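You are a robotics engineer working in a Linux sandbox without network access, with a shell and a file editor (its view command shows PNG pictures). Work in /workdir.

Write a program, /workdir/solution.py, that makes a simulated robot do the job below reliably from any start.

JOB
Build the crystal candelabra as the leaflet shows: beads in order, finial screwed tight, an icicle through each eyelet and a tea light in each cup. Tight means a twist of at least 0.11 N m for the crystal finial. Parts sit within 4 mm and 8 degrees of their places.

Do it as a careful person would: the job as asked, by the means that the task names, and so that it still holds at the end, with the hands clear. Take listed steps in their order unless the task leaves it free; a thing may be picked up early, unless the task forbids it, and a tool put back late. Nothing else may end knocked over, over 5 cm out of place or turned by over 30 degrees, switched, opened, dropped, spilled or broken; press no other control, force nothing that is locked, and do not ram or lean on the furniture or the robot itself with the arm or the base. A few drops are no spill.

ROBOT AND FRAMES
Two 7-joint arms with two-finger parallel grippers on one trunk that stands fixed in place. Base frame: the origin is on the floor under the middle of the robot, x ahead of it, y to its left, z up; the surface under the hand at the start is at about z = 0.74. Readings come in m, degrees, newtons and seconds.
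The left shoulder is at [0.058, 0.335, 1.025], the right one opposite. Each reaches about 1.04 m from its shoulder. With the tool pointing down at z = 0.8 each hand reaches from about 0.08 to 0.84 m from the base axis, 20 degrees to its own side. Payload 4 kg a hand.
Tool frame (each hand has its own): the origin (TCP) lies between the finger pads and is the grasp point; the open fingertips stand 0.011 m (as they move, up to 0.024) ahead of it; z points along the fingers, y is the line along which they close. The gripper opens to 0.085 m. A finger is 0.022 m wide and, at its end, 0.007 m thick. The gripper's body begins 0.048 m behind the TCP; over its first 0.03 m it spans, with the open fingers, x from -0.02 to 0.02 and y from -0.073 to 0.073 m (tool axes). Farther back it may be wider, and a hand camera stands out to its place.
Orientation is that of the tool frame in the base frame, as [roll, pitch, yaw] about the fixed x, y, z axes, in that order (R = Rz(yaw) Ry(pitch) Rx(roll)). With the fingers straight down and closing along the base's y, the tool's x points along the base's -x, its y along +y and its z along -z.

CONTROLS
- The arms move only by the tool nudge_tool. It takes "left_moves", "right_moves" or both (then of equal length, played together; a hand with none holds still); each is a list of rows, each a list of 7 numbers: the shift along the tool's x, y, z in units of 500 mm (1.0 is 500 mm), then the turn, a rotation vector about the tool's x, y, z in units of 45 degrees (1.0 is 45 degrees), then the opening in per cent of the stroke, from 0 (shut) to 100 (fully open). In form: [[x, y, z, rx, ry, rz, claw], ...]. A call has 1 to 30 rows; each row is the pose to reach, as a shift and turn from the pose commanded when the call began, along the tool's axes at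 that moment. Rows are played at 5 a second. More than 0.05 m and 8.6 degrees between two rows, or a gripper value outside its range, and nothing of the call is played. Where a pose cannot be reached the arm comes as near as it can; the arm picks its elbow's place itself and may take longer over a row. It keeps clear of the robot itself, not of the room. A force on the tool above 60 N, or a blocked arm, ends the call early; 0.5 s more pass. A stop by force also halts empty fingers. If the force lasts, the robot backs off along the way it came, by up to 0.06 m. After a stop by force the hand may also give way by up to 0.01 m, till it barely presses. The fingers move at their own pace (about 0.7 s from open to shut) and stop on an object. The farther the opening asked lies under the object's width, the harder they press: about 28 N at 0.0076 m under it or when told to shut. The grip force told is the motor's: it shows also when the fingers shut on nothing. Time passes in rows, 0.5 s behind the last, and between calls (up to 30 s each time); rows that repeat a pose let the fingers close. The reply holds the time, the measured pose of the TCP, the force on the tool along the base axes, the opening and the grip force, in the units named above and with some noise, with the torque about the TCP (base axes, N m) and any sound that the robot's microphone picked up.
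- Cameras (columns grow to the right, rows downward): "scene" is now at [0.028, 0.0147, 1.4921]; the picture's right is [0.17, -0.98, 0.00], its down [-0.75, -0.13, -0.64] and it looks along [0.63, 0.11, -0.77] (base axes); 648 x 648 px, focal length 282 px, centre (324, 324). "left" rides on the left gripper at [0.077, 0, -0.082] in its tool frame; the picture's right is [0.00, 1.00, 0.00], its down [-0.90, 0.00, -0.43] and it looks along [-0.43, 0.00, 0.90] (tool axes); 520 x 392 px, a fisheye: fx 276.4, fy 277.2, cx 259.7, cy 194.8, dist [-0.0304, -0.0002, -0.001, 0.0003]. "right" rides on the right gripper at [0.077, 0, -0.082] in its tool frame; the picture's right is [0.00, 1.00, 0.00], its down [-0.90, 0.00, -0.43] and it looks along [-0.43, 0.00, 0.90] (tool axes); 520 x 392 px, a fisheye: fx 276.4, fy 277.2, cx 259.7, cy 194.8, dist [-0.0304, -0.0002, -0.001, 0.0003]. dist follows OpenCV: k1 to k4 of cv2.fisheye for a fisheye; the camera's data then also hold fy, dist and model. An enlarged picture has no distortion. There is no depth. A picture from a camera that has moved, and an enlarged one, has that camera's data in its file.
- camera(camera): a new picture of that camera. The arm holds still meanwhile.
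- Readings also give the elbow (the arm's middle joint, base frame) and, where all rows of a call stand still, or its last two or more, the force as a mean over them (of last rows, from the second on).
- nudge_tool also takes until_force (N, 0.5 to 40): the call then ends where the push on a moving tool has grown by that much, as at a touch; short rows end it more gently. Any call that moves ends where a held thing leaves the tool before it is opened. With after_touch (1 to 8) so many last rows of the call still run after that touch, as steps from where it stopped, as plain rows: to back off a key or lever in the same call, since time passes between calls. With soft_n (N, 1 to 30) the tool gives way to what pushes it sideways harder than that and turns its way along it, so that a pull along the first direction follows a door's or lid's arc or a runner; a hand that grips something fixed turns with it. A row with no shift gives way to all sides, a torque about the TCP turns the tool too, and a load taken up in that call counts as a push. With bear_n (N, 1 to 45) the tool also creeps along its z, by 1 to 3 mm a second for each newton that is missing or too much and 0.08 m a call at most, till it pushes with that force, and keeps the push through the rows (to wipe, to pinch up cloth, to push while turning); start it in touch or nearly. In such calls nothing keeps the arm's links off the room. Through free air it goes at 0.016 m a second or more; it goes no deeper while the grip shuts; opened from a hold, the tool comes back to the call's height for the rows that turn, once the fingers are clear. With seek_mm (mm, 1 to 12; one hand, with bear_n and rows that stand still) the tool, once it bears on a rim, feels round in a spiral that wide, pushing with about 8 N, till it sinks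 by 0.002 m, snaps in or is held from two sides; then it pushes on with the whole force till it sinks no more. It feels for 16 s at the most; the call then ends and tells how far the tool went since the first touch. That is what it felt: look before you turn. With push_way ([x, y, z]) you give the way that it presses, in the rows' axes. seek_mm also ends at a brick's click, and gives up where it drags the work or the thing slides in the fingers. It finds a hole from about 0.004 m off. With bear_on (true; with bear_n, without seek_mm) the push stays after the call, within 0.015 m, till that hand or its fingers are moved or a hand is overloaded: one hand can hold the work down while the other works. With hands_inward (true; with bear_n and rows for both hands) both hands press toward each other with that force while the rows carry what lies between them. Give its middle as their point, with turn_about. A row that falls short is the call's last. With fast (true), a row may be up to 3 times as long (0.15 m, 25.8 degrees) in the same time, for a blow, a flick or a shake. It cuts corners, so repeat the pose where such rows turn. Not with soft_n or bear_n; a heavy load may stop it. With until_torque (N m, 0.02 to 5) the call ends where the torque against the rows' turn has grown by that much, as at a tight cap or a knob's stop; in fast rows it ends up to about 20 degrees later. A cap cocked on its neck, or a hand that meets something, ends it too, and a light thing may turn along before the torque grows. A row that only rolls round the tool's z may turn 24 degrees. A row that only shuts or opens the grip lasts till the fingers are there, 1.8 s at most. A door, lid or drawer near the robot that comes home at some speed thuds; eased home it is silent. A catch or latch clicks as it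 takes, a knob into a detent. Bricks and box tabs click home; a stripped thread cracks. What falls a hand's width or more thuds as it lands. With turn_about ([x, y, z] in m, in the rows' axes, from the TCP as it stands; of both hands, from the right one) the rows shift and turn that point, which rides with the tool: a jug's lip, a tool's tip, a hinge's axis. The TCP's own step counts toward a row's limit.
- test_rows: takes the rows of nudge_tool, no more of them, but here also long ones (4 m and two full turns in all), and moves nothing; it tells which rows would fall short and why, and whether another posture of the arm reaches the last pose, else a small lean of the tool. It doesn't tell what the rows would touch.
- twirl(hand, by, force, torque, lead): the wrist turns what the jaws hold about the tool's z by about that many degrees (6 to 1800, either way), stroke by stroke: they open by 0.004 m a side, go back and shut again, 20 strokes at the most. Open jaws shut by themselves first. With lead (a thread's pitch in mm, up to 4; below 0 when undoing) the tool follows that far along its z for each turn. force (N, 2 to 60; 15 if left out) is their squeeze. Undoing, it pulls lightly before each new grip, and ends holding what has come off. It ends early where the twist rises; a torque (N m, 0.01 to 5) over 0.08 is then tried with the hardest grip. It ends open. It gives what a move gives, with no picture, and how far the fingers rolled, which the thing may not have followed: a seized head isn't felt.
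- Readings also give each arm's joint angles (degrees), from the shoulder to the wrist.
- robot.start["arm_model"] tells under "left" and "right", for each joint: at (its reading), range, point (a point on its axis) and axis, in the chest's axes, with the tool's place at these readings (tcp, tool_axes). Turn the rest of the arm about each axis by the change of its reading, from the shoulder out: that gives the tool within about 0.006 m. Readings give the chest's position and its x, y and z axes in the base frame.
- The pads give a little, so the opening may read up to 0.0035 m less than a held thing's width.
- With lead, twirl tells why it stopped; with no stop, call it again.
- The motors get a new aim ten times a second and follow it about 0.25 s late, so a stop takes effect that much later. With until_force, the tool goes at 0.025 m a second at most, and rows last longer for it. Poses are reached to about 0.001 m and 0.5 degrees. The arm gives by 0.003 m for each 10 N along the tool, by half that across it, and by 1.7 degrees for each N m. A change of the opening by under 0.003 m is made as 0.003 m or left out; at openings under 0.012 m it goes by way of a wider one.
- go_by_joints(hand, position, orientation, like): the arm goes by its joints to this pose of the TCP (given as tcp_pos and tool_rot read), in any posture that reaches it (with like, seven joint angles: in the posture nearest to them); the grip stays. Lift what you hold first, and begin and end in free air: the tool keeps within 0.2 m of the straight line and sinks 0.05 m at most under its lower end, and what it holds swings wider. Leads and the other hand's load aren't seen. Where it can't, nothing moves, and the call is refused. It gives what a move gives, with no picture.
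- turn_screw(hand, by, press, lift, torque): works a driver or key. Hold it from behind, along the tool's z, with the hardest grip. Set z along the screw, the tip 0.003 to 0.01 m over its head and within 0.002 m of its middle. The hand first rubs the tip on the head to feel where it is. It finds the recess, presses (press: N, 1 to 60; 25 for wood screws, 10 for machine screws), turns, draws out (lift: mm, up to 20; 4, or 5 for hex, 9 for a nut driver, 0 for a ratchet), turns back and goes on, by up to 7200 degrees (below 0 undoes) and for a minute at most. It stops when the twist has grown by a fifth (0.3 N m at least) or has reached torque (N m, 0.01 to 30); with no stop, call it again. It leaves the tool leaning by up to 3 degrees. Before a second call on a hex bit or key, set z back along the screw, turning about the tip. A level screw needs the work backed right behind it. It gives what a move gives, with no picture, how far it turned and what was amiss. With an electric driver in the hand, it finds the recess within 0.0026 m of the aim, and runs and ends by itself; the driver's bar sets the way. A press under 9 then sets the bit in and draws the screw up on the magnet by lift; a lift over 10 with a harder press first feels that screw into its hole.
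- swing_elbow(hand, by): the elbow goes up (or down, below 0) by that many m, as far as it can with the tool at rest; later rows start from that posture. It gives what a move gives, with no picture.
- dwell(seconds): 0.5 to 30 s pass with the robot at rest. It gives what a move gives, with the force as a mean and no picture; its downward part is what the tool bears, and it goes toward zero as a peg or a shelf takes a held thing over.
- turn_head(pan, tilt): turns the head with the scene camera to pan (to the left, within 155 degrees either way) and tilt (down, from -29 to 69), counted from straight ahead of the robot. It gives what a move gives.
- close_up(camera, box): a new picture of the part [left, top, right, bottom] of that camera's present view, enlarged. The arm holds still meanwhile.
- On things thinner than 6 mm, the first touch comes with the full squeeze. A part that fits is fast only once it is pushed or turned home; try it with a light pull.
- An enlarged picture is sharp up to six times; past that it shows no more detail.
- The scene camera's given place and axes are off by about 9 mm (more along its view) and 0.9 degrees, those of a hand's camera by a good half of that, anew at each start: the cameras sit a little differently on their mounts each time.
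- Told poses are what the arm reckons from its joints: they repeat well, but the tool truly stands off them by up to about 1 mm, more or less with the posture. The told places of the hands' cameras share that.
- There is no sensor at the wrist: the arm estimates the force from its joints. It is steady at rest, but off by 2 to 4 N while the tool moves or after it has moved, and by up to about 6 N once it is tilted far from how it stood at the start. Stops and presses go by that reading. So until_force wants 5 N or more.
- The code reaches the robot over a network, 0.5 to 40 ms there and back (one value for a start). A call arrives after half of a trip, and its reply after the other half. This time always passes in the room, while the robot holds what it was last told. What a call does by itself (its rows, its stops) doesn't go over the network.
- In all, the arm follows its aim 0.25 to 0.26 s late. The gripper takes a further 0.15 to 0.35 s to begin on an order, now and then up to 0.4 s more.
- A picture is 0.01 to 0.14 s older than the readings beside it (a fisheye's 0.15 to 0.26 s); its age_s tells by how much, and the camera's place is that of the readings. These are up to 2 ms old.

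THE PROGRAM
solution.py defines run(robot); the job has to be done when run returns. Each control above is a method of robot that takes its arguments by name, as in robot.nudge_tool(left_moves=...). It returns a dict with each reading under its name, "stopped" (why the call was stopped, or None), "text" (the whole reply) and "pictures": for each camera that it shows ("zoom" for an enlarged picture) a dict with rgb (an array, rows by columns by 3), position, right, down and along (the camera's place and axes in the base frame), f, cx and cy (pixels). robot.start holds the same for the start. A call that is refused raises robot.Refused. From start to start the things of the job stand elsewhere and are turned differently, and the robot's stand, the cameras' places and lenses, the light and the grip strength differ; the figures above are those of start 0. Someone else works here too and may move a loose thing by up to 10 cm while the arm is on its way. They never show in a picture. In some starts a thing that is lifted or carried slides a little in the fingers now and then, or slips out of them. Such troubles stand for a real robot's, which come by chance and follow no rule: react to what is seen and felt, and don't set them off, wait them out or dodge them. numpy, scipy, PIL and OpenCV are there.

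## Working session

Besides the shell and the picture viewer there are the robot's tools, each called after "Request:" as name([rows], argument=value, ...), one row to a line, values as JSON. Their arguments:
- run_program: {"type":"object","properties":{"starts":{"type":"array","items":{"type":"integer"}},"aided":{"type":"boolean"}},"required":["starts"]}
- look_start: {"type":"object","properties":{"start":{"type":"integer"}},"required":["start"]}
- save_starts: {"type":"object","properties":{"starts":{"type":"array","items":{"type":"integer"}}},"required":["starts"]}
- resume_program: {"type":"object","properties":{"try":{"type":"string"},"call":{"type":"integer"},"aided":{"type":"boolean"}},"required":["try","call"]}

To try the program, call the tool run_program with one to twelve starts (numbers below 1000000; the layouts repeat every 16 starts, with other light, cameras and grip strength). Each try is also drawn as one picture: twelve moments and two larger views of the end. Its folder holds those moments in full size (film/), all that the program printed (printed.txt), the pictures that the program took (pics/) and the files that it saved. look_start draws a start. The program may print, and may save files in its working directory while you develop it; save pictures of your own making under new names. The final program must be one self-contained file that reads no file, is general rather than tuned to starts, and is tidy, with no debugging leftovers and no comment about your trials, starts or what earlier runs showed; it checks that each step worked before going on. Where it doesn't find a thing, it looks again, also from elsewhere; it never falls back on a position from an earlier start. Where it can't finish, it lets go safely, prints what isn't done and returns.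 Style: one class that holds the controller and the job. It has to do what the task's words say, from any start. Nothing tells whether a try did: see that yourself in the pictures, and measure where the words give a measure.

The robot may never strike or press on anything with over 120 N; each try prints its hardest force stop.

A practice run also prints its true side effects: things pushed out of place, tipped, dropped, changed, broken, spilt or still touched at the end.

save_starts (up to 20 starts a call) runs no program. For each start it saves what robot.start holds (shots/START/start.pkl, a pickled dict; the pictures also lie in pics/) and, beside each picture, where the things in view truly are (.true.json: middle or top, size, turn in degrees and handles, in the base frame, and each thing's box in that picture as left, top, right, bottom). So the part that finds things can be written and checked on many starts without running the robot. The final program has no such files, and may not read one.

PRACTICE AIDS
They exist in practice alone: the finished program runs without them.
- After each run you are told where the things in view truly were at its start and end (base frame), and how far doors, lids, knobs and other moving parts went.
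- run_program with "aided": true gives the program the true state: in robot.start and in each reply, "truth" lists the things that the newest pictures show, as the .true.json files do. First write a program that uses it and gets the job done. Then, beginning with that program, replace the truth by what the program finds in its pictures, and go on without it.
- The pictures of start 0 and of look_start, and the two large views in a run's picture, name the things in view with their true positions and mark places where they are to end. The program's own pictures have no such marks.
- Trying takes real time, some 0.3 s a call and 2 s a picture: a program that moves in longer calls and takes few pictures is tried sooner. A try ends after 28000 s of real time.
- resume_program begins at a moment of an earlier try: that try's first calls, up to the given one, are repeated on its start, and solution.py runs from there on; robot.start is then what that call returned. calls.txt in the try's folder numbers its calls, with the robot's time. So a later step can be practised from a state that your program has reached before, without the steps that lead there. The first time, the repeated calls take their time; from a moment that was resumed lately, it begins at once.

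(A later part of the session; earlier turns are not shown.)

```bash
cd /workdir; cat src/a_geometry.py src/b_shapes.py src/d_arm.py
```

```text
"""Builds the crystal candelabra of the leaflet with two arms and their cameras.

Things are found by fitting their shapes to the edges in pictures.  Each is gripped
in a way that leaves room both where it lies and where it goes, is measured again in
the hand, is lowered under a force limit and is looked at once more in its place.
Poses are 4 x 4 matrices in the base frame; shapes are written in millimetres.
"""
from collections import Counter
from contextlib import suppress
from functools import lru_cache
from itertools import combinations, islice, product
from types import SimpleNamespace

import cv2
import numpy as np
from scipy.optimize import least_squares
from scipy.spatial import cKDTree
from scipy.spatial.transform import Rotation

MM = 0.001
TABLE_TOP, MAT_TOP = 0.740, 0.748
MAT = np.array([0.16, 0.38])
UP = np.array([0.0, 0.0, 1.0])


# ---------------------------------------------------------------------- geometry

def unit(v):
    v = np.asarray(v, float)
    return v / np.maximum(np.linalg.norm(v, axis=-1, keepdims=True), 1e-12)


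def turn(vector):
    return cv2.Rodrigues(np.asarray(vector, float))[0]


def turn_vector(R):
    return Rotation.from_matrix(R).as_rotvec()


def about_y(degrees):
    return turn([0, np.radians(degrees), 0])


def about_z(degrees):
    return turn([0, 0, np.radians(degrees)])


def angle(a, b):
    return np.degrees(np.arccos(np.clip(unit(a) @ unit(b), -1, 1)))


def swing(a, b):
    """The shortest rotation that takes direction a to direction b."""
    axis = np.cross(a, b)
    if np.linalg.norm(axis) < 1e-9:
        axis = np.cross(a, [0.6, 0.8, 0.0])
    return turn(unit(axis) * np.radians(angle(a, b)))


def pose(position=(0, 0, 0), R=np.eye(3)):
    T = np.eye(4)
    T[:3, :3], T[:3, 3] = R, position
    return T


def inverse(T):
    return pose(-T[:3, :3].T @ T[:3, 3], T[:3, :3].T)


def apply(T, points):
    return np.asarray(points) @ T[:3, :3].T + T[:3, 3]


def shifted(T, by):
    return pose(T[:3, 3] + by, T[:3, :3])


def turned(T, R, centre):
    return pose(centre + R @ (T[:3, 3] - centre), R @ T[:3, :3])


def heading(T):
    return np.degrees(np.arctan2(T[1, 0], T[0, 0]))


def wrap(degrees, period=360):
    return (degrees + period / 2) % period - period / 2


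def either_way(limit, step):
    return sorted(np.arange(-limit, limit + step / 2, step), key=abs)


def cross_box(origins, directions, low, high):
    """Where rays enter and leave a box."""
    directions = np.where(np.abs(directions) < 1e-9, 1e-9, directions)
    a, b = (low - origins) / directions, (high - origins) / directions
    near, far = np.minimum(a, b).T, np.maximum(a, b).T
    return np.maximum(np.maximum(near[0], near[1]), near[2]), np.minimum(np.minimum(far[0], far[1]), far[2])


# ------------------------------------------------------------------------ shapes
# A piece has edge samples (point, tangent, normals of the two faces, sharpness) and
# a solid that hides what is behind it.  Edges of sharpness 0 show only as an outline,
# those of sharpness 2 also through the thing's own glass.

def lathe(profile, at=(0, 0), step=1.5):
    """A body of revolution; its profile (radius, height, sharp) runs up the outside."""
    profile = np.array(profile, float)
    rz = profile[:, :2]
    sides = np.roll(rz, -1, 0) - rz
    normals = unit(sides[:, ::-1] * [1, -1])

    def spun(pair, phi):
        return np.c_[pair[0] * np.cos(phi), pair[0] * np.sin(phi), np.full(len(phi), pair[1])]

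    edges = []
    for i, (radius, _, sharp) in enumerate(profile):
        if radius > 0.8:
            phi = np.linspace(0, 2 * np.pi, max(8, int(2 * np.pi * radius / step)), endpoint=False)
            edges.append(np.c_[spun(rz[i], phi), spun((1, 0), phi + np.pi / 2), spun(normals[i - 1], phi),
                               spun(normals[i], phi), np.full(len(phi), sharp)])
        if normals[i, 0] > 0.05 and radius < 40:
            phi, half = np.linspace(0, 2 * np.pi, 40, endpoint=False), np.pi / 40
            count = max(1, round(np.linalg.norm(sides[i]) / step))
            for share in (np.arange(count) + 0.5) / count:
                edges.append(np.c_[spun(rz[i] + share * sides[i], phi), spun(unit(sides[i]), phi),
                                   spun(normals[i], phi - half), spun(normals[i], phi + half), 0 * phi])
    edges = np.vstack(edges)
    edges[:, :3] = (edges[:, :3] + [*at, 0]) * MM
    radius, low, high = rz[:, 0].max(), rz[:, 1].min(), rz[:, 1].max()
    section = np.zeros((int((high - low) * 4) + 3, int(radius * 6) + 3), np.uint8)
    cv2.fillPoly(section, [np.round((rz - [0, low]) * 4 + [0, 1]).astype(np.int32)], 1)
    solid = SimpleNamespace(origin=np.array([*at, low]) * MM, section=cv2.erode(section, np.ones((3, 3))) > 0,
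                            low=np.array([-radius, -radius, 0]) * MM,
                            high=np.array([radius, radius, high - low]) * MM)
    return edges, solid


def block(x, y, z, sharp=1, step=1.5, hollow=False):
    """A box between the given limits, or with hollow the mouth of a square hole."""
    limits = np.array([x, y, z], float)
    edges = []
    for along in range(3):
        a, b = (along + 1) % 3, (along + 2) % 3
        count = max(2, round(np.ptp(limits[along]) / step))
        for i, j in product((0, 1), repeat=2):
            if hollow and (along == 2 or (i if a == 2 else j) == 0):
                continue
            rows = np.zeros((count, 13))
            rows[:, along] = limits[along, 0] + np.ptp(limits[along]) * (np.arange(count) + 0.5) / count
            rows[:, [a, b, 3 + along, 6 + a, 9 + b, 12]] = limits[a, i], limits[b, j], 1, 2 * i - 1, 2 * j - 1, sharp
            edges.append(rows)
    edges = np.vstack(edges)
    edges[:, :3] *= MM
    low, high = limits[:, 0] + 0.3, limits[:, 1] - 0.3
    return edges, None if hollow else SimpleNamespace(origin=np.zeros(3), section=None, low=low * MM, high=high * MM)


def square(half, z, **options):
    return block((-half, half), (-half, half), z, **options)


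def around(radius, first):
    return [radius * about_z(first + 90 * i)[:2, 0] for i in range(4)]


def mirrored(lower, height):
    return lower + [(radius, height - z, sharp) for radius, z, sharp in lower[::-1]]


SOCKETS, EYELETS = around(77.5, 0), around(77.5, 45)
PROFILES = {
    "foot": [(6.2, 0, 1), (25, 0, 1), (25, 7, 1), (11, 26, 1), (7.2, 26, 1), (6.2, 25, 1)],
    "spacer": mirrored([(6.2, 1, 1), (7.2, 0, 1), (13, 0, 1), (14, 1, 1)], 10),
    "bead": mirrored([(6.2, 0.8, 1), (7, 0, 0), (9.5, 0, 0), (14.5, 4.5, 0), (16.5, 10.6, 0)], 28),
    "ball": mirrored([(6.2, 0.8, 0), (7, 0, 1), (11.5, 0, 0), (18.5, 5.7, 0), (21.3, 14.4, 0)], 38),
    "finial": [(0, 12, 0), (3.2, 12, 0), (3.2, 1, 1), (4.2, 0, 1), (11, 0, 1), (11, 14, 1), (8.7, 14, 0),
               (13.5, 21, 0), (13.6, 31.5, 0), (0.8, 51.5, 0), (0, 51.5, 0)],
    "icicle": [(0, 0, 0), (0.6, 0, 0), (1.2, 10, 0), (3.2, 48, 0), (6.4, 48, 0), (7.2, 49, 0), (7.2, 59, 0),
               (4, 63, 0), (0, 63, 0)],
    "cup": [(0, 0, 0), (3.7, 0, 0), (5, 2, 0), (5, 13, 0), (9, 13, 1), (9, 19, 2), (22.5, 22, 0), (22.5, 25, 2),
            (22.5, 35, 2), (21, 35, 0), (20, 34, 1), (20, 25, 0), (0, 25, 0)],
    "light": [(0, 0, 0), (18.2, 0, 1), (18.9, 0.8, 0), (18.9, 17.8, 1), (17.2, 18, 1), (2, 18, 0), (2, 21, 0),
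              (4, 26, 0), (2.5, 33, 0), (0.4, 39, 0), (0, 39, 0)],
    "socket": [(5.3, 0, 0), (9.7, 0, 1), (9.7, 15, 1), (6.6, 15, 1), (5.3, 13.7, 1)],
    "eyelet": [(4.2, 0, 0), (8.2, 0, 1), (8.2, 8, 1), (5.3, 8, 1), (4.2, 6.9, 1)],
    "hoop": [(77.5 + 3.2 * np.sin(a), 4 - 3.2 * np.cos(a), 0) for a in np.arange(12) * np.pi / 6],
    "stud": [(0, 169, 0), (2.75, 169, 0), (2.9, 181.5, 0), (1.8, 183, 1), (0, 183, 0)],
}


BLOCKS = {"mat": ((-160, 160), (-380, 380), (-8, 0)), "leaflet": ((0, 6), (-210, 210), (0, 310)),
          "icicle rack": ((-84, 84), (-25, 25), (0, 56)), "cup rack": ((-22, 22), (-135, 135), (0, 20))}


def pieces_of(kind):
    if kind in BLOCKS:
        return [block(*BLOCKS[kind], step=4)]
    if kind == "base":
        return [square(58, (0, 12.5), step=3), square(4, (12.5, 166)),
                lathe(PROFILES["stud"], step=0.7)]
    if kind == "crown":
        return ([square(13, (0, 18)), square(5.3, (17, 18), hollow=True), square(4.3, (16, 17), hollow=True),
                 block((-68, 68), (-4.5, 4.5), (0, 8), step=3), block((-4.5, 4.5), (-68, 68), (0, 8), step=3),
                 lathe(PROFILES["hoop"], step=3)]
                + [lathe(PROFILES["socket"], at) for at in SOCKETS]
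                + [lathe(PROFILES["eyelet"], at) for at in EYELETS])
    return [lathe(PROFILES[kind])]


def box_surface(low, high, step):
    axes = [np.linspace(a, b, int((b - a) / step) + 2) for a, b in zip(low, high)]
    points = np.stack(np.meshgrid(*axes), axis=-1).reshape(-1, 3)
    return points[((points == low) | (points == high)).any(1)]


@lru_cache(None)
def shape(kind):
    pieces = pieces_of(kind)
    edges, solids = np.vstack([edges for edges, _ in pieces]), [solid for _, solid in pieces if solid]
    faces = [box_surface(solid.low, solid.high, max(5 * MM, (solid.high - solid.low).max() / 36))
             for solid in solids if solid.section is None]
    points = np.vstack([edges[:, :3], *faces])
    centre = (points.min(0) + points.max(0)) / 2
    cloud = points[np.unique(np.round(points / (3 * MM)), axis=0, return_index=True)[1]]
    return SimpleNamespace(edges=edges, solids=solids, cloud=cloud, centre=centre,
                           radius=np.linalg.norm(points - centre, axis=1).max(), height=points[:, 2].max(),
                           width=np.hypot(points[:, 0], points[:, 1]).max())


def thing(kind, T):
    return SimpleNamespace(kind=kind, T=T)


def middle(item):
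    return apply(item.T, shape(item.kind).centre)


def without(things, item):
    return [other for other in things if other is not item]


def among(item, things):
    return any(other is item for other in things)


def cloud_of(things):
    return np.vstack([np.zeros((1, 3)), *(apply(item.T, shape(item.kind).cloud) for item in things)])


def tilt_of(item):
    return angle(item.T[:3, 2], UP)


def stood_up(item):
    """A nearly upright thing set quite upright about its middle."""
    return thing(item.kind, turned(item.T, swing(item.T[:3, 2], UP), middle(item)))


def fingertip(width):
    """How far the fingertips stand ahead of the TCP at this opening."""
    return 24.3 * MM - 57 * MM + np.sqrt((57 * MM) ** 2 - (width / 2 - 5.5 * MM) ** 2)


@lru_cache(None)
def hand_boxes(width):
    """The hand as boxes (low and high corner) in the tool frame; the first two are the pads."""
    w, tip = width / 2 / MM, fingertip(width) / MM
    finger = [((-11, w, tip - 38), (11, w + 7, tip)),
              ((-8, w, tip - 42), (8, w + 14, tip - 6)),
              ((-16, w, tip - 56), (16, w + 32, tip - 39)),
              ((-20, min(w, 20), -94), (20, max(w + 32, 58), tip - 50)),
              ((-20, 0, -94), (20, 74, tip - 78))]
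    boxes = []
    for (x0, y0, z0), (x1, y1, z1) in finger:
        boxes += [((x0, y0, z0), (x1, y1, z1)), ((x0, -y1, z0), (x1, -y0, z1))]
    boxes += [((-20, -44, -102), (20, 44, -48)), ((-38, -38, -330), (38, 38, -100)),
              ((-58, -19, -123), (-30, 19, -83)), ((63, -15, -117), (100, 15, -80)),
              ((30, -8, -130), (70, 8, -102)), ((30, -54, -172), (82, 54, -138))]
    return np.array(boxes, float) * MM


# -------------------------------------------------------------------------- arms

SIDE, OTHER = {"left": 1, "right": -1}, {"left": "right", "right": "left"}
DOWN = np.diag([-1.0, 1.0, -1.0])
CAMERA = pose((0.077, 0, -0.082), about_y(-25.5) @ about_z(90))
STROKE = 0.085
UPPER_ARM, FOREARM, WRIST = 0.4208, 0.3143, 0.3095
CORNERS = np.array(list(product((False, True), repeat=3)))
ELBOW_TO_LEFT = np.radians(8)


def tool_turn(azimuth, lean=0.0):
    """Fingers down with the camera facing this azimuth, then leaned that way."""
    return about_z(azimuth) @ about_y(-lean) @ DOWN


def tilt_and_yaw(R):
    tilt = swing(-UP, R[:, 2])
    return turn_vector(tilt), heading(tilt.T @ R @ DOWN)


def shoulder(hand):
    return np.array([0.06, 0.333 * SIDE[hand], 1.025])


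def posture(hand, tools):
    """Stretch, elbow and joint angles of an arm for tool poses, its elbow up."""
    side, z, y = SIDE[hand], tools[..., :3, 2], tools[..., :3, 1]
    line = tools[..., :3, 3] - WRIST * z - shoulder(hand)
    stretch, way = np.linalg.norm(line, axis=-1, keepdims=True), unit(line)
    length = np.clip(stretch, 0.12, UPPER_ARM + FOREARM - MM)
    along = (UPPER_ARM ** 2 - FOREARM ** 2 + length ** 2) / (2 * length)
    left = unit(np.cross(UP, way))
    out = np.cos(ELBOW_TO_LEFT) * np.cross(way, left) + np.sin(ELBOW_TO_LEFT) * left
    upper = along * way + np.sqrt(UPPER_ARM ** 2 - along ** 2) * out
    fore = unit(length * way - upper)
    hinge2, hinge4, hinge6 = unit(np.cross(UP, upper)), unit(np.cross(upper, fore)), unit(np.cross(fore, z))

    def between(a, b, axis):
        return np.degrees(np.arctan2((np.cross(a, b) * axis).sum(-1), (a * b).sum(-1)))

    joints = [side * between(hinge2, np.array([0, 1, 0]), UP), between(UP, upper, hinge2),
              side * between(hinge2, hinge4, unit(upper)), between(upper, fore, hinge4),
              side * between(hinge4, hinge6, fore), between(fore, z, hinge6), side * between(-hinge6, y, z)]
    return SimpleNamespace(stretch=stretch[..., 0], elbow=shoulder(hand) + upper, joints=joints,
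                           ahead=(upper * np.cross(left, UP)).sum(-1))


def ease(hand, tools):
    """How far the arm is from its limits, in degrees or the like; below 0 it is beyond them."""
    arm = posture(hand, tools)
    return np.min([(0.722 - arm.stretch) * 500, (arm.stretch - 0.26) * 500, (arm.ahead - 0.03) * 200,
                   150 - np.abs(arm.joints[4]), 111 - arm.joints[5], arm.joints[5] - 15], axis=0)


def glide(start, goal, step=0.04, wind=None):
    """Poses along a straight line; wind is the turn about the vertical, else the shortest."""
    (tilt0, yaw0), (tilt1, yaw1) = tilt_and_yaw(start[:3, :3]), tilt_and_yaw(goal[:3, :3])
    wind = wrap(yaw1 - yaw0) if wind is None else wind
    shift = goal[:3, 3] - start[:3, 3]
    sweep = np.hypot(wind, np.degrees(np.linalg.norm(tilt1 - tilt0)))
    count = max(1, int(np.ceil(max(np.linalg.norm(shift) / step, sweep / 7))))
    return [pose(start[:3, 3] + s * shift, turn(tilt0 + s * (tilt1 - tilt0)) @ tool_turn(yaw0 + s * wind))
            for s in np.arange(1, count + 1) / count]


def gap_to(T, boxes, cloud, enough=0.04):
    """The least gap between boxes on the tool and a cloud, up to enough; below 0 if a point is inside."""
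    local, gap = cv2.transform(cloud[None], inverse(T)[:3]), enough
    local = local[:, cv2.inRange(local, boxes[:, 0].min(0) - gap, boxes[:, 1].max(0) + gap)[0] > 0]
    for low, high in boxes if local.size else ():
        near = cv2.inRange(local, low - gap, high + gap)[0] > 0
        if near.any():
            over = np.maximum(low - local[0, near], local[0, near] - high)
            gap = min(gap, (np.linalg.norm(np.maximum(over, 0), axis=1) + np.minimum(over.max(1), 0)).min())
    return gap


def box_corners(boxes):
    return np.where(CORNERS, boxes[:, None, 1], boxes[:, None, 0]).reshape(-1, 3)


def strain(hand, tools, usable):
    """What it costs an arm to work at the usable ones of these poses; infinite where it cannot."""
    lean, roll = np.degrees(np.arccos(np.clip(-tools[..., 2, 2], -1, 1))), np.abs(tools[..., 2, 1])
    usable, cost = usable & (lean < 53) & (roll < 0.42), (lean / 40) ** 2 + 3 * roll
    spare = np.minimum(ease(hand, tools[usable]), 158 - np.abs(posture(hand, tools[usable]).joints[6]))
    cost[usable] += np.where(spare > 1, 2 * np.exp(-np.abs(spare) / 12), np.inf)
    return np.where(usable, cost, np.inf)


def way_out(T, rise):
    """From a grip: the pose straight above it, and the one drawn back along the fingers from there."""
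    lifted = shifted(T, UP * rise)
    return lifted, lifted @ pose((0, 0, -0.06))


# ------------------------------------------------------------------------- grips

# The width between the pads, the band of a part's height that they press on, and how low they may reach.
BANDS = {"foot": (48.5, 0, 7, 1.5), "spacer": (27.6, 1, 9, 1.5), "bead": (32.5, 10.6, 17.4, 6),
         "ball": (42.8, 14.4, 23.6, 10), "crown": (26, 9, 18, 9.7), "finial": (26, 21, 31.5, 16),
         "icicle": (14.4, 49, 59, 49.5), "cup": (45, 22, 35, 20), "light": (37.8, 1, 18, 11.5)}
PITCHES = (0, 12, -12, 24, -24, 36, -36, 45, -45, 60, -60, 75, -75, 90, -90)
GAPE, SQUEEZE, RELEASE = 14 * MM, 5.5 * MM, 9 * MM


def girth(kind):
    return BANDS[kind][0] * MM


@lru_cache(None)
def padded_hand(width):
    """The hand's boxes with a margin all round, but for the tips of the pads."""
    margin = np.full((len(hand_boxes(width)), 3), 2.5 * MM)
    margin[:2], margin[2:4] = (0, 1.5 * MM, 0), 1.5 * MM
    return hand_boxes(width) + np.stack([-margin, margin], axis=1)


@lru_cache(None)
def grips(kind):
    """Tool poses in a part's frame, with their cost and the length of the part's axis that they leave free."""
    width, bottom, top, lowest = np.array(BANDS[kind]) * MM
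    tip, boxes, found = fingertip(width), hand_boxes(width), []
    band = np.linspace(bottom, top, 30)[:, None] * UP
    for pitch, lift, aside in product(PITCHES, (0, -3.5, 3), either_way(10, 2.5)):
        R = about_y(pitch) @ DOWN
        corners = np.array([[-11 * MM, 0, tip], [11 * MM, 0, tip]]) @ R.T
        T = pose([aside * MM - corners[:, 0].mean(), 0, lowest + lift * MM - corners[:, 2].min()], R)
        x, _, z = apply(inverse(T), band).T
        inside = np.clip(np.minimum(11 * MM - np.abs(x), tip - z) / (3 * MM), 0, 1)
        hold = inside.mean() * max(1.0, (top - bottom) / (8 * MM))
        if hold > 0.28 and gap_to(T, boxes[4:], shape(kind).cloud) > 3 * MM:
            enter, leave = cross_box(inverse(T)[:3, 3], R[2], boxes[4:, 0] - 9 * MM, boxes[4:, 1] + 9 * MM)
            cost = 2 * max(0.0, 1 - hold) + abs(inside @ x) / inside.sum() / (15 * MM) + abs(pitch) / 90 + abs(lift) / 20
            found.append(SimpleNamespace(T=T, pitch=pitch, lift=lift, cost=cost,
                                         free=enter[leave > enter].min(initial=1.0)))
    return found


def spins(kind, T):
    """The poses in which a part is the same as at T."""
    if kind != "crown":
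        T = pose(T[:3, 3], about_z(np.degrees(np.arctan2(T[1, 2], T[0, 2]))) @ about_y(angle(T[:3, 2], UP)))
    return np.array([T @ pose(R=about_z(yaw)) for yaw in range(0, 360, 90 if kind == "crown" else 15)])


def upturned(item):
    return item.T @ pose(UP * shape(item.kind).height, about_y(180))


def rise_of(item):
    """How far a part is lifted straight up: an icicle has to leave its rack."""
    return 0.056 if item.kind == "icicle" and tilt_of(item) < 30 else 0.02


def centred(kind, grip):
    """A part's pose in the tool frame once the pads have pushed it into their middle."""
    band = apply(grip, UP * np.mean(BANDS[kind][1:3]) * MM)
    grip = turned(grip, swing(grip[:3, 2], grip[:3, 2] * [1, 0, 1]), band)
    return shifted(grip, -band * [0, 1, 0])


def cheapest(options, costs, extra, limit):
    """The option whose cost and extra cost together are the least under a limit, and that sum."""
    best = None
    for i in np.argsort(costs):
        if costs[i] >= limit - 0.05:
            break
        total = costs[i] + extra(options[i])
        if total < limit:
            best, limit = options[i], total
    return best, limit


class Trouble(Exception):
    """A step did not go as meant; the job looks again and tries anew."""
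```

```bash
cd /workdir; cat src/c_vision.py src/c_wsearch.py; cat dev/devbot.py dev/vt.py
```

```text
# ------------------------------------------------------------------------ vision
# A view is an undistorted picture with its camera's pose and the hands that were in it.

def project(view, points):
    lens = np.array([[view.f, 0, view.centre[0]], [0, view.f, view.centre[1]], [0, 0, 1]]) @ inverse(view.T)[:3]
    points = np.asarray(points)
    if not points.size:
        return points[..., :2]
    scaled = cv2.transform(points.reshape(1, -1, 3), lens).reshape(points.shape)
    return scaled[..., :2] / np.maximum(scaled[..., 2:], 1e-6)


def sample(view, points, blur=0):
    """The colours at which points are seen; blur is a step in a pyramid of blurs."""
    if blur not in view.blurred:
        view.blurred[blur] = cv2.GaussianBlur(view.rgb, (0, 0), 0.8 * 1.5 ** blur)[::1 + blur // 2, ::1 + blur // 2].copy()
    pixels = (project(view, points) / (1 + blur // 2)).astype(np.float32)
    colours = cv2.remap(view.blurred[blur], pixels, None, cv2.INTER_LINEAR, borderMode=cv2.BORDER_REPLICATE)
    return colours.astype(np.float32)


def in_picture(view, points, margin=3):
    pixels = project(view, points)
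    return ((pixels > margin) & (pixels < np.array(view.rgb.shape[1::-1]) - margin)).all(-1)


def behind_things(points, eye, things):
    hidden = np.zeros(len(points), bool)
    length = np.linalg.norm(eye - points, axis=1)
    rays = (eye - points) / length[:, None]
    for item in things:
        form = shape(item.kind)
        if not (np.linalg.norm(np.cross(middle(item) - points, rays), axis=1) < form.radius).any():
            continue
        starts, ways = apply(inverse(item.T), points), rays @ item.T[:3, :3]
        for solid in form.solids:
            enter, leave = cross_box(starts - solid.origin, ways, solid.low, solid.high)
            enter = np.maximum(enter, 0.5 * MM)
            hit = np.flatnonzero((leave > enter) & (enter < length) & ~hidden)
            if solid.section is not None and len(hit):
                steps = np.linspace(0, 1, int((leave - enter)[hit].max() / (1.2 * MM)) + 2)
                reach = enter[hit, None] + (leave - enter)[hit, None] * steps
                p = (starts[hit, None] - solid.origin + ways[hit, None] * reach[..., None]) * (4 / MM)
                rows, columns = (p[..., 2] + 1.5).astype(int), (np.hypot(p[..., 0], p[..., 1]) + 0.5).astype(int)
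                hit = hit[solid.section[rows, columns].any(1)]
            hidden[hit] = True
    return hidden


def behind_hands(points, eye, hands, margin=1.2 * MM):
    hidden = np.zeros(len(points), bool)
    for T, width in hands:
        starts, end = apply(inverse(T), points), apply(inverse(T), eye)
        boxes = hand_boxes(width)
        enter, leave = cross_box(starts, end - starts, boxes[:, 0].min(0) - margin, boxes[:, 1].max(0) + margin)
        if not ((leave > np.maximum(enter, 0)) & (enter < 1)).any():
            continue
        for low, high in boxes:
            if np.linalg.norm(end - np.clip(end, low, high)) > 12 * MM:
                enter, leave = cross_box(starts, end - starts, low - margin, high + margin)
                hidden |= (leave > np.maximum(enter, 0)) & (enter < 1)
    return hidden


def outline(item, eye):
    """Points on the edges that a thing shows to an eye, and the direction across each."""
    edges = shape(item.kind).edges
    toward = apply(inverse(item.T), eye) - edges[:, :3]
    first, second = (edges[:, 6:9] * toward).sum(1) > 0, (edges[:, 9:12] * toward).sum(1) > 0
    edges = edges[(first != second) | (first + edges[:, 12] > 1)]
    points = apply(item.T, edges[:, :3])
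    across = np.cross(edges[:, 3:6] @ item.T[:3, :3].T, unit(eye - points))
    keep = (np.linalg.norm(across, axis=1) > 0.35) & (~behind_things(points, eye, [item]) | (edges[:, 12] > 1))
    return points[keep], unit(across[keep])


def seen_outline(item, view, others=(), near=None):
    eye = view.T[:3, 3]
    points, across = outline(item, eye)
    keep = in_picture(view, points)
    if near is not None:
        keep &= np.linalg.norm(points - near[0], axis=1) < near[1]
    points, across = points[keep], across[keep]
    keep = ~behind_hands(points, eye, view.hands) & ~behind_things(points, eye, [*others, *view.held])
    return points[keep], across[keep]


def find_edges(view, points, across, slack):
    """How far across each point the picture's edge lies, and how clear it is (0 to 1)."""
    rays = points - view.T[:3, 3]
    pixel = np.linalg.norm(rays, axis=1).mean() / view.f
    step = max(slack / 4, 0.7 * pixel)
    count = int(np.ceil(2.2 * slack / step)) + 2
    offsets = np.arange(-count, count + 1) * step
    blur = int(np.clip(np.log(0.7 * step / pixel / 0.8) / np.log(1.5), 0, 6))
    along = np.cross(across, unit(rays)) * max(0.5 * MM, 1.5 * step)
    line = points[:, None] + across[:, None] * offsets[:, None]
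    strips = np.stack([np.sqrt(sample(view, line + k * along[:, None], blur) + 8) for k in (-1, 0, 1)])
    mean = strips.mean(0)
    slope = np.linalg.norm(mean[:, 2:] - mean[:, :-2], axis=2)
    strength = np.maximum(slope - 0.25 * np.linalg.norm(strips[2] - strips[0], axis=2)[:, 1:-1], 0)
    left, centre, right = slope[:, :-2], slope[:, 1:-1], slope[:, 2:]
    clear = strength[:, 1:-1] ** 2 / (strength[:, 1:-1] ** 2 + 0.45 ** 2) * ((centre >= left) & (centre > right))
    place = offsets[2:-2] + step * np.clip((right - left) / (2 * (2 * centre - left - right) + 1e-6), -0.5, 0.5)
    best = np.argmax(clear * np.exp(-0.5 * (place / slack) ** 2), axis=1)
    rows = np.arange(len(points))
    return place[rows, best], clear[rows, best]


def leeway(shift, degrees, R=np.eye(3)):
    """The stiffness of a guess that may be off by so much along and about the axes R."""
    axes = np.kron(np.eye(2), R)
    return axes @ np.diag(np.r_[np.ones(3) / shift, np.ones(3) / np.radians(degrees)] ** 2) @ axes.T


FREE, UPRIGHT = leeway(10 * MM, 20), leeway([10 * MM, 10 * MM, MM], [0.001, 0.001, 20])


def fit(item, views, others=(), slack=2 * MM, finest=0.4 * MM, stiffness=FREE, near=None):
    """Moves a thing onto the edges in the views; its score is the share of them that is found."""
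    result = thing(item.kind, item.T.copy())
    moved = np.zeros(6)
    rounds = max(1, int(np.ceil(np.log(slack / finest) / np.log(1.35))))
    for width in [slack, *np.geomspace(slack, finest, rounds + 1), finest]:
        centre, rows, misses, weights = middle(result), [], [], []
        for view in views:
            points, across = seen_outline(result, view, others, near)
            if len(points) > 5:
                miss, clear = find_edges(view, points, across, width)
                rows.append(np.c_[across, np.cross(points - centre, across)])
                misses.append(miss)
                weights.append(clear)
        if not rows:
            result.score, result.support = 0.0, 0.0
            return result
        rows, misses, weights = np.vstack(rows), np.concatenate(misses), np.concatenate(weights)
        change = np.zeros(6)
        for _ in range(4):
            agree = weights * np.exp(-0.5 * ((misses - rows @ change) / width) ** 2)
            weighted = rows.T * agree / (2 * width) ** 2
            change = np.linalg.solve(weighted @ rows + stiffness, weighted @ misses - stiffness @ moved)
        moved += change
        result.T = shifted(turned(result.T, turn(change[3:]), centre), change[:3])
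    result.score, result.support = agree.mean(), agree.sum()
    return result


def fisheye_rays(picture, pixels):
    flat = (pixels + 0.5 - [picture["cx"], picture["cy"]]) / [picture["f"], picture["fy"]]
    bent = theta = np.linalg.norm(flat, axis=1)
    for _ in range(6):
        theta = bent / np.polyval([*picture["dist"][::-1], 1], theta ** 2)
    return np.c_[unit(flat) * np.sin(theta)[:, None], np.cos(theta)]


def fisheye_pixels(picture, local):
    theta = np.arctan2(np.linalg.norm(local[..., :2], axis=-1), local[..., 2])
    bent = theta * np.polyval([*picture["dist"][::-1], 1], theta ** 2)
    return unit(local[..., :2]) * bent[..., None] * [picture["f"], picture["fy"]] + [picture["cx"], picture["cy"]]


def told_pose(picture):
    axes = np.c_[picture["right"], picture["down"], picture["along"]]
    return pose(picture["position"], Rotation.from_matrix(axes).as_matrix())


def mounting_error(pictures):
    """The pose of a hand camera in its told frame that makes rays to the same spots meet, and those spots."""
    sift, matcher = cv2.SIFT_create(1500, contrastThreshold=0.02), cv2.BFMatcher()
    told = np.array([told_pose(picture) for picture in pictures])
    rays, marks, pairs = [], [], []
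    for picture in pictures:
        grey = cv2.resize(cv2.cvtColor(picture["rgb"], cv2.COLOR_RGB2GRAY), None, fx=2, fy=2,
                          interpolation=cv2.INTER_CUBIC)
        spots, described = sift.detectAndCompute(grey, None)
        small = [i for i, spot in enumerate(spots) if spot.size < 24]
        rays.append(fisheye_rays(picture, np.array([spots[i].pt for i in small]) / 2 - 0.375))
        marks.append(described[small])
    for i, j in combinations(range(len(pictures)), 2):
        if np.linalg.norm(told[i, :3, 3] - told[j, :3, 3]) > 0.03:
            pairs += [(i, j, *rays[i][a.queryIdx], *rays[j][a.trainIdx])
                      for a, b in matcher.knnMatch(marks[i], marks[j], k=2) if a.distance < 0.75 * b.distance]

    def meeting(error, pairs):
        cameras = told @ pose(error[:3], turn(error[3:]))
        one, two = cameras[pairs[:, 0].astype(int)], cameras[pairs[:, 1].astype(int)]
        a = np.einsum("nij,nj->ni", one[:, :3, :3], pairs[:, 2:5])
        b = np.einsum("nij,nj->ni", two[:, :3, :3], pairs[:, 5:8])
        between, normal = two[:, :3, 3] - one[:, :3, 3], np.cross(a, b)
        ta, tb = np.cross(between, a), np.cross(between, b)
        miss = (between * normal).sum(1) / np.sqrt((ta ** 2).sum(1) + (tb ** 2).sum(1))
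        depth = np.minimum((ta * normal).sum(1), (tb * normal).sum(1)) / ((normal ** 2).sum(1) + 1e-12)
        reach = (tb * normal).sum(1) / ((normal ** 2).sum(1) + 1e-12)
        return miss, depth, one[:, :3, 3] + reach[:, None] * a, np.linalg.norm(normal, axis=1)

    pairs, error = np.array(pairs), np.zeros(6)
    miss, depth, _, _ = meeting(error, pairs)
    pairs = pairs[(np.abs(miss) < 0.06) & (depth > 0.18) & (depth < 2)]
    for spread in (0.01, 0.003, 0.001):
        error = least_squares(lambda e: meeting(e, pairs)[0] / spread, error, loss="cauchy", x_scale=0.01).x
    miss, _, spots, parallax = meeting(error, pairs)
    return pose(error[:3], turn(error[3:])), spots[(np.abs(miss) < 0.002) & (parallax > 0.15)]


def top_view(view, frame, xs, ys, blur=0):
    """The picture laid onto the x-y plane of a frame, and where it holds anything."""
    grid = (frame[:3, 3] + xs[:, None] * frame[:3, 0] + ys[:, None, None] * frame[:3, 1]).astype(np.float32)
    coarse = grid[2::5, 2::5]
    free = ~behind_hands(coarse.reshape(-1, 3), view.T[:3, 3], view.hands, 3 * MM).reshape(coarse.shape[:2])
    free = cv2.resize((free & in_picture(view, coarse, 6)).astype(np.uint8), grid.shape[1::-1])
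    return sample(view, grid, blur), free > 0


def warmth(rgb):
    """Near 0 for grey and white, about 0.25 for wood, below 0 for teal."""
    return (rgb[..., 0] - rgb[..., 2]) / (rgb[..., 0] + rgb[..., 2] + 10)



def mat_in(view):
    """The pose of the dark rectangle that has wood all round it, or None."""
    step, best = 4 * MM, (0.0, None)
    xs, ys = np.arange(0.1, 1.1, step), np.arange(-0.9, 0.9, step)
    inner = np.round(2 * MAT[::-1] / step).astype(int)
    template = np.pad(np.pad(np.zeros(inner - 14), 7, constant_values=-1), 7, constant_values=1).astype(np.float32)
    template[template < 0] *= (template > 0).sum() / (template < 0).sum()
    for yaw in np.arange(-30, 30.1, 1.0):
        frame = pose(UP * MAT_TOP, about_z(yaw))
        rgb = sample(view, apply(frame, np.stack([*np.meshgrid(xs, ys), np.zeros((len(ys), len(xs)))], axis=-1)))
        contrast = cv2.matchTemplate(warmth(rgb), template, cv2.TM_CCORR) / (template > 0).sum()
        _, score, _, corner = cv2.minMaxLoc(contrast)
        if score > best[0]:
            centre = np.array([xs[0], ys[0]]) + step * (corner + (np.array(template.shape[::-1]) - 1) / 2)
            best = (score, frame @ pose([*centre, 0]))
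    return best[1] if best[0] > 0.07 else None


# ------------------------------------------------------------------------ search

CELL, LAYER = 2 * MM, 4 * MM
XS, YS = np.arange(-0.26, 0.32, CELL), np.arange(-0.58, 0.62, CELL)
# The tilts at which each kind comes to rest: the usual ones, and those after a fall.
RESTS = {"icicle rack": (0,), "cup rack": (0,), "base": (0,), "crown": (0,), "light": (0, 20), "bead": (90,),
         "cup": (0, 30, 50, 67), "foot": (0, 20), "spacer": (0, 25), "finial": (90,), "ball": (90,), "icicle": ()}
FALLEN = {"foot": (126, 180), "spacer": (90,), "cup": (90, 160, 180), "light": (70, 90, 110), "finial": (0, 70, 110),
          "crown": (0,), "icicle": (86,)}
EITHER_END = ("bead", "ball", "spacer")
ROUND = {"bead": 14 * MM, "ball": 19 * MM, "cup": 30 * MM}
YAWS = {"crown": np.arange(0, 90, 6), "base": np.arange(0, 90, 3), "icicle rack": (-3, 0, 3), "cup rack": (-2, 0, 2)}
TEAL = ("bead", "icicle")


def edge_layers(views, frame):
    """For level planes from the table up: the edge directions that the views agree on."""
    heights = TABLE_TOP + LAYER * np.arange(17)
    sums = np.zeros((len(heights), len(YS), len(XS), 3), np.float32)
    plane = pose([*frame[:2, 3], MAT_TOP + 15 * MM], frame[:3, :3])
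    for view in views:
        eye = apply(inverse(plane), view.T[:3, 3])
        corners = (np.array(list(product((0, view.rgb.shape[1]), (0, view.rgb.shape[0])))) - view.centre) / view.f
        rays = np.c_[corners, np.ones(4)] @ (plane[:3, :3].T @ view.T[:3, :3]).T
        spots = eye[:2] + rays[:, :2] * eye[2] / np.maximum(-rays[:, 2:], 0.3)
        low = np.max([spots.min(0), eye[:2] - 1.3 * eye[2], [XS[0] - 0.03, YS[0] - 0.03]], axis=0)
        high = np.min([spots.max(0), eye[:2] + 1.3 * eye[2], [XS[-1] + 0.03, YS[-1] + 0.03]], axis=0)
        if (high - low).min() < 0.02:
            continue
        us, vs = np.arange(low[0], high[0], MM), np.arange(low[1], high[1], MM)
        rgb, valid = top_view(view, plane, us, vs, blur=1)
        dx, dy = (cv2.Sobel(np.sqrt(rgb + 8), -1, *order) / 8 for order in ((1, 0), (0, 1)))
        tensor = [cv2.transform(part, np.ones((1, 3))) for part in (dx * dx - dy * dy, 2 * dx * dy, dx * dx + dy * dy)]
        tensor = cv2.GaussianBlur(cv2.merge(tensor), (0, 0), 1)
        steep = eye[2] ** 2 / (eye[2] ** 2 + (us - eye[0]) ** 2 + (vs[:, None] - eye[1]) ** 2)
        field = np.dstack([tensor[..., :2] / (tensor[..., 2:] + 0.2 ** 2), np.ones(valid.shape)])
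        field = (field * (valid * steep ** 3)[..., None]).astype(np.float32)
        for total, height in zip(sums, heights):
            scale = 1 - (height - plane[2, 3]) / eye[2]
            corner = (eye[:2] + scale * (low - eye[:2]) - [XS[0], YS[0]]) / CELL
< truncated lines 279-289 >
...layer and direction."""
    form, R = shape(kind), about_z(yaw) @ about_y(tilt)
    T = pose(-np.r_[(R @ form.centre)[:2], (form.edges[:, :3] @ R[2]).min()], R)
    points, across = outline(thing(kind, T), UP * 0.4)
    low = np.flatnonzero(points[:, 2] < 14.4 * LAYER)
    chosen = np.random.default_rng(0).permutation(low)[:60]
    twice = 2 * np.arctan2(across[chosen, 1], across[chosen, 0])
    return T, np.round(points[chosen] / [CELL, CELL, LAYER]).astype(int), np.c_[np.cos(twice), np.sin(twice)]


def guesses(layers, frame, kind, tilt):
    """Likely poses of a kind at one tilt in edge layers, the likeliest first."""
    best, winner, options = np.zeros(layers.shape[2:], np.float32), np.zeros(layers.shape[2:], int), []
    for floor in (2,) if kind in BLOCKS else (0, 2):
        step = 360 if tilt in (0, 180) else 45 if tilt < 30 or kind in ("bead", "ball") else 15
        for yaw in YAWS.get(kind, range(0, 360, step)):
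            T, cells, ways = template(kind, tilt, yaw)
            score = np.zeros_like(best)
            for (i, j, k), way in zip(cells, ways):
                if abs(i) < len(XS) and abs(j) < len(YS):
                    target = score[max(0, -j):len(YS) - max(0, j), max(0, -i):len(XS) - max(0, i)]
                    for layer, weight in zip(layers[k + floor], way / len(ways)):
                        cv2.scaleAdd(layer[max(0, j):len(YS) + min(0, j), max(0, i):len(XS) + min(0, i)],
                                     weight, target, target)
            winner[score > best] = len(options)
            np.maximum(best, score, out=best)
            options.append(shifted(T, UP * (TABLE_TOP + floor * LAYER - frame[2, 3])))
    rows, columns = np.nonzero((best == cv2.dilate(best, np.ones((13, 13)))) & (best > 0.15))
    order = np.argsort(-best[rows, columns])[:40]
    return [thing(kind, frame @ shifted(options[winner[j, i]], [XS[i], YS[j], 0]))
            for j, i in zip(rows[order], columns[order])]


def best_views(views, item, count):
    """The pictures of a thing from up to count places, steep ones first and well apart."""
    centre, radius, places = middle(item), shape(item.kind).radius, {}
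    probes = centre + 0.6 * radius * np.array([[0, 0, 0], [1, 0, 0], [-1, 0, 0], [0, 1, 0], [0, -1, 0]])
    for view in views:
        seen = in_picture(view, probes)
        if seen.any():
            seen &= ~behind_hands(probes, view.T[:3, 3], view.hands)
            place = places.setdefault(tuple(np.round(view.T[:3, 3], 2)), SimpleNamespace(views=[], seen=False))
            place.views.append(view)
            place.seen |= seen
    ways = {eye: unit(eye - centre) for eye, place in places.items() if place.seen.sum() >= 3}
    chosen = []
    while ways and len(chosen) < count:
        eye = max(ways, key=lambda eye: min([30, *(angle(ways[eye], way) for _, way in chosen)]) - 0.5 * angle(ways[eye], UP))
        chosen.append((eye, ways.pop(eye)))
    return [view for eye, _ in chosen for view in places[eye].views]


def tealness(item, views):
    """How teal a thing's outside looks: near 0 for grey, about 0.4 for the teal crystal."""
    cloud = shape(item.kind).cloud
    points = apply(item.T, cloud[cloud[:, 2] > 0.75 * shape(item.kind).height] if item.kind == "icicle" else cloud)
    points = (points + points.mean(0)) / 2
    colours = [sample(view, points[None], 1)[0][in_picture(view, points)] for view in views]
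    colours = np.vstack([np.zeros((1, 3)), *colours])
    return float(np.median(-warmth(colours)))


def around_of(item, things, gap=0.06):
    """The other things that stand near enough to hide some of a thing."""
    return [other for other in things if other is not item and other.kind != "mat"
            and np.linalg.norm((middle(other) - middle(item))[:2]) < shape(other.kind).radius + shape(item.kind).radius + gap]


def find_axis(item, views, others):
    """Refits a thing with a round outline, starting from the directions of its axis that fit best."""
    pivot, tried = UP * ROUND[item.kind], []
    for tilt in range(0, 91, 15):
        for yaw in np.linspace(0, 360, max(1, round(22 * np.sin(np.radians(tilt)))), endpoint=False):
            R = about_z(yaw) @ about_y(tilt)
            tried.append(thing(item.kind, pose(apply(item.T, pivot) - R @ pivot, R)))
    tried.sort(key=lambda guess: -merit(guess, views, others, 0.8 * MM))
    fits = [fit(guess, views, others, MM, 0.5 * MM) for guess in tried[:4] + [item]]
    return max(fits, key=lambda found: merit(found, views, others, 0.5 * MM))


def merit(item, views, others, slack):
    """How many more of a thing's edge points meet an edge than would by chance."""
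    total = 0.0
    for view in views:
        points, across = seen_outline(item, view, others)
        if len(points):
            miss, clear = find_edges(view, points, across, slack)
            total += (clear * np.exp(-0.5 * (miss / slack) ** 2) - 0.35).sum()
    return total


def floor_under(points, mat, rim=2 * MM):
    """The height of the mat or the table under points."""
    return np.where((np.abs(apply(inverse(mat), points)[..., :2]) < MAT + rim).all(-1), MAT_TOP, TABLE_TOP)


def hovering(item, mat):
    """How far a thing is over the mat or the table; the mat's edge is given the benefit of the doubt."""
    points = cloud_of([item])[1:]
    return np.clip(0, *((points[:, 2] - floor_under(points, mat, rim)).min() for rim in (3 * MM, -3 * MM)))


def settled(item, mat):
    """A thing that was seen to be nearly on the mat, the table or its rack, set right on it."""
    gap = hovering(item, mat) - 8 * MM * (item.kind == "icicle" and tilt_of(item) < 30)
    return thing(item.kind, shifted(item.T, -UP * gap * (abs(gap) < 4.5 * MM)))


def overlaps(item, things, margin):
    """Whether a thing's middle lies in another, seen from above."""
    for other in things:
        offset = apply(inverse(other.T), middle(item))
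        if other.kind == "leaflet":
            if offset[0] > -8 * MM and abs(offset[1]) < BLOCKS["leaflet"][1][1] * MM:
                return True
        elif other.kind in BLOCKS or other.kind == "base":
            cloud = shape(other.kind).cloud
            if ((offset > cloud.min(0) - margin) & (offset < cloud.max(0) + margin))[:2].all():
                return True
        elif (np.linalg.norm((middle(other) - middle(item))[:2]) < 0.75 * shape(other.kind).width + margin
              and abs(middle(other)[2] - middle(item)[2]) < 0.05):
            return True
    return False


def search(views, layers, mat, wanted, known):
    """Finds up to the wanted number of each kind, resting on the table and apart from the known things."""
    found = []
    for postures, tries, least in ((RESTS, 3, 0.55), (RESTS, 8, 0.47), (FALLEN, 4, 0.52)):
        for kind, tilts in postures.items():
            missing, fits = wanted.get(kind, 0) - sum(item.kind == kind for item in found), []
            for tilt in tilts if missing else ():
                fresh = (guess for guess in guesses(layers, mat, kind, tilt)
                         if not overlaps(guess, known + found, 2 * MM))
                for guess in islice(fresh, missing + tries):
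                    seen = best_views(views, guess, 4)
                    if sum(item.score > 0.72 for item in fits) >= missing:
                        break
                    if not seen or (tealness(guess, seen) > 0.12) != (kind in TEAL):
                        continue
                    item = fit(guess, seen, around_of(guess, known + found, 0.02), 2.5 * MM, 0.7 * MM)
                    if item.score > least and item.support > 60 and abs(hovering(item, mat)) < 4.5 * MM:
                        rivals = [other for other in fits if overlaps(item, [other], 0)]
                        if all(item.score > other.score for other in rivals):
                            fits = [other for other in fits if not any(other is rival for rival in rivals)] + [item]
            found += sorted(fits, key=lambda item: -item.score)[:missing]
    for i, item in enumerate(found):
        if item.kind in ROUND:
            found[i] = find_axis(item, best_views(views, item, 3), around_of(item, known + found, 0.02))
    return [settled(stood_up(item) if tilt_of(item) < 7 and item.kind != "crown" else item, mat) for item in found]


def icicles_in(rack, views):
    """The icicles that hang in their rack."""
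    found = []
    for x in (-63, -21, 21, 63):
        guess = thing("icicle", rack.T @ pose(np.array([x, 0, 8]) * MM))
        seen = best_views(views, guess, 4)
        if tealness(guess, seen) > 0.12:
            found.append(fit(guess, seen, [rack], stiffness=leeway([3 * MM, 3 * MM, 1e-5], 0.001)))
    return found


def leaflet_in(points, mat, views):
    """The leaning leaflet behind the mat, from points in space, in a list that is empty if there is none."""
    lean = np.radians(30)
    x, y, z = apply(inverse(mat), points).T
    keep = (x > MAT[0]) & (x < 0.45) & (np.abs(y + 0.05) < 0.42) & (z > 0.012) & (z < 0.27)
    foot, y = (x - (z + MAT_TOP - TABLE_TOP) * np.tan(lean))[keep], y[keep]
    if len(y) < 60:
        return []
    line = [np.median(foot), 0]
    for spread in (0.01, 0.002):
        line = least_squares(lambda q: (foot - q[0] - q[1] * y) / spread, line, loss="cauchy").x
    y = y[np.abs(foot - line[0] - line[1] * y) < 3 * MM]
    centre = np.percentile(y, [0.5, 99.5]).mean()
    R = about_z(-np.degrees(np.arctan(line[1]))) @ turn([0, lean, 0])
    T = mat @ pose([line[0] + line[1] * centre, centre, TABLE_TOP - MAT_TOP], R)
    return [fit(thing("leaflet", T), views, (), 8 * MM, 2 * MM, leeway([0.002, 0.03, 0.002], [0.1, 0.1, 0.5], T[:3, :3]))]
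import pickle,time,numpy as np,cv2,traceback
import core
from core import *
np.set_printoptions(suppress=True,precision=4,linewidth=200)
def slim(v):
    d=dict(vars(v)); d['blurred']={}; d['rgb']=cv2.imencode('.png',v.rgb)[1]; return d
def fat(d):
    d=dict(d); d['rgb']=cv2.imdecode(d['rgb'],cv2.IMREAD_COLOR); d['blurred']={}; d.setdefault('held',[]); return SimpleNamespace(**d)
class Dev(Candelabra):
    def __init__(s,robot):
        super().__init__(robot); s.n=0; s.trace=[]; s.logf=open('log.txt','w'); s.t0=time.time()
    def log(s,*a):
        print(f'[{s.n} {s.state["time_s"]:.0f}s]',*a,file=s.logf,flush=True)
    def call(s,name,**k):
        s.n+=1
        r=super().call(name,**k)
        s.trace.append((s.n,name,k,{a:b for a,b in r.items() if a not in('pictures','text')}))
        if r.get('stopped'): s.log('STOP',name,r['stopped'])
        return r
    def dump(s): pickle.dump(s.trace,open('trace.pkl','wb'))
import sys,os; sys.path.insert(0,'/workdir/dev')
from devbot import *
def load(f,mount=None):
    L=[fat(d) for d in pickle.load(open(f,'rb'))]
    if mount:
        for v in L: v.T=v.T@mount[v.camera]
    return L
def draw(v,items,others=(),size=None,crop=None,col=(255,0,0)):
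    k=2; im=cv2.resize(v.rgb,None,fx=k,fy=k,interpolation=cv2.INTER_CUBIC)
    for it in items:
        p,a=seen_outline(it,v,[o for o in others if o is not it])
        for q in project(v,p): cv2.circle(im,(int(round((q[0]+.5)*k*16-8)),int(round((q[1]+.5)*k*16-8))),26,col,-1,cv2.LINE_AA,4)
    if crop is not None:
        c=(project(v,crop[0])+.5)*k; r=v.f*crop[1]/np.linalg.norm(crop[0]-v.T[:3,3])*k
        im=cv2.warpAffine(im,np.array([[size/2/r,0,size/2-c[0]*size/2/r],[0,size/2/r,size/2-c[1]*size/2/r]]),(size,size),flags=cv2.INTER_LINEAR)
    return im if size is None else cv2.resize(im,(size,size),interpolation=cv2.INTER_AREA)
def sheet(ims,cols,out='m.jpg',labels=None):
    sz=ims[0].shape[0]; sw=ims[0].shape[1]; W=np.zeros(((len(ims)+cols-1)//cols*sz,cols*sw,3),np.uint8)
    for j,im in enumerate(ims):
        im=im.copy()
        if labels: cv2.putText(im,str(labels[j]),(3,12),0,.42,(255,255,0),1,cv2.LINE_AA)
        W[j//cols*sz:j//cols*sz+sz,j%cols*sw:j%cols*sw+sw]=im
    cv2.imwrite(out,W[...,::-1],[1,90])
def tilt(it): return angle(it.T[:3,2],UP)
MOUNT=pickle.load(open('/workdir/dev/mounts.pkl','rb'))
def old(run,s=0):
    out=[]
    for e in pickle.load(open(f'/workdir/runs/{run}_start{s}/log.pkl','rb')):
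        p=e['pic']; P=e['pose']
        v=SimpleNamespace(rgb=p['rgb'],f=p['f'],centre=np.array([p['cx'],p['cy']])-.5,T=told_pose(p)@MOUNT[s][e['hand']],blurred={},camera=e['hand'],hands=[],tag=e['tag'],pose=P,w=e['w'])
        out.append(v)
    return out
def ortho(v,O,ex,ey,xr,yr,size,grid=5,label=1):
    res=max(xr[1]-xr[0],yr[1]-yr[0])/size
    xs=xr[0]+(np.arange(size)+.5)*res; ys=yr[1]-(np.arange(size)+.5)*res
    X=O+(xs[None,:,None]*ex+ys[:,None,None]*ey)*MM
    im=cv2.remap(v.rgb,project(v,X).astype('f4'),None,cv2.INTER_CUBIC); o=im.copy()
    for g in np.arange(np.ceil(xr[0]/grid),xs[-1]/grid):
        c=int((g*grid-xr[0])/res); cv2.line(o,(c,0),(c,size),(255,0,0) if g==0 else (0,160,255),1)
        if g%label==0: cv2.putText(im,f'{g*grid:.0f}',(c-6,10),0,0.36,(255,0,0))
    for g in np.arange(np.ceil(ys[-1]/grid),yr[1]/grid):
        c=int((yr[1]-g*grid)/res); cv2.line(o,(0,c),(size,c),(255,0,0) if g==0 else (0,160,255),1)
        if g%label==0: cv2.putText(im,f'{g*grid:.0f}',(0,c),0,0.36,(255,0,0))
    return cv2.addWeighted(im,0.75,o,0.25,0)
def tomo(pairs,rmax,zr,size=390,profile=None,at=(0,0),phis=None):
    res=max(rmax,zr[1]-zr[0])/size
    n=size//2; rs=(np.arange(n)+.5)*res*2; zs=zr[1]-(np.arange(n)+.5)*res*2
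    acc=np.zeros((n,n)); cnt=0
    for v,T in pairs:
        g=cv2.GaussianBlur(np.sqrt(v.rgb.astype('f4')+8),(0,0),1.0); gx=cv2.Sobel(g,-1,1,0); gy=cv2.Sobel(g,-1,0,1)
        for ph in np.linspace(0,2*np.pi,60,endpoint=False):
            e=np.array([np.cos(ph),np.sin(ph),0]); t=np.array([-e[1],e[0],0])
            P=apply(T,(rs[None,:,None]*e+zs[:,None,None]*UP+[*at,0])*MM); q=project(v,P).astype('f4')
            c=P[n//2,n//4]; d=project(v,c+T[:3,:3]@t*MM)-project(v,c); w=np.linalg.norm(d); d/=w
            s=np.linalg.norm(cv2.remap(gx,q,None,1)*(-d[1])+cv2.remap(gy,q,None,1)*d[0],axis=-1)
            acc+=s/(s+2); cnt+=1
    acc/=cnt; im=cv2.applyColorMap(np.uint8(255*np.clip((acc-np.percentile(acc,20))/(acc.max()-np.percentile(acc,20)),0,1)),cv2.COLORMAP_INFERNO)[...,::-1]
    im=cv2.resize(np.ascontiguousarray(im),(size,size),interpolation=cv2.INTER_CUBIC); o=im.copy(); grid=2 if res*size<30 else 5
    for g in np.arange(0,res*size,grid): c=int(g/res); cv2.line(o,(c,0),(c,size),(0,200,255)); cv2.putText(im,f'{g:.0f}',(c-5,size-3),0,.36,(0,255,255))
    for g in np.arange(np.ceil(zs[-1]/grid)*grid,zr[1],grid): c=int((zr[1]-g)/res); cv2.line(o,(0,c),(size,c),(0,200,255)); cv2.putText(im,f'{g:.0f}',(size-22,c),0,.36,(0,255,255))
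    im=cv2.addWeighted(im,.8,o,.2,0)
    if profile is not None: cv2.polylines(im,[np.int32([[p[0]/res,(zr[1]-p[1])/res] for p in profile])],True,(0,255,0),1,cv2.LINE_AA)
    return im
def flat_fit(kind,T,vs,slack=2*MM,z=True):
    f=thing(kind,T)
    for k in range(2):
        f=fit(f,vs,slack=slack,upright=True,finest=.3*MM)
        if z: f.T[2,3]=T[2,3]
        slack=MM
    return f
```

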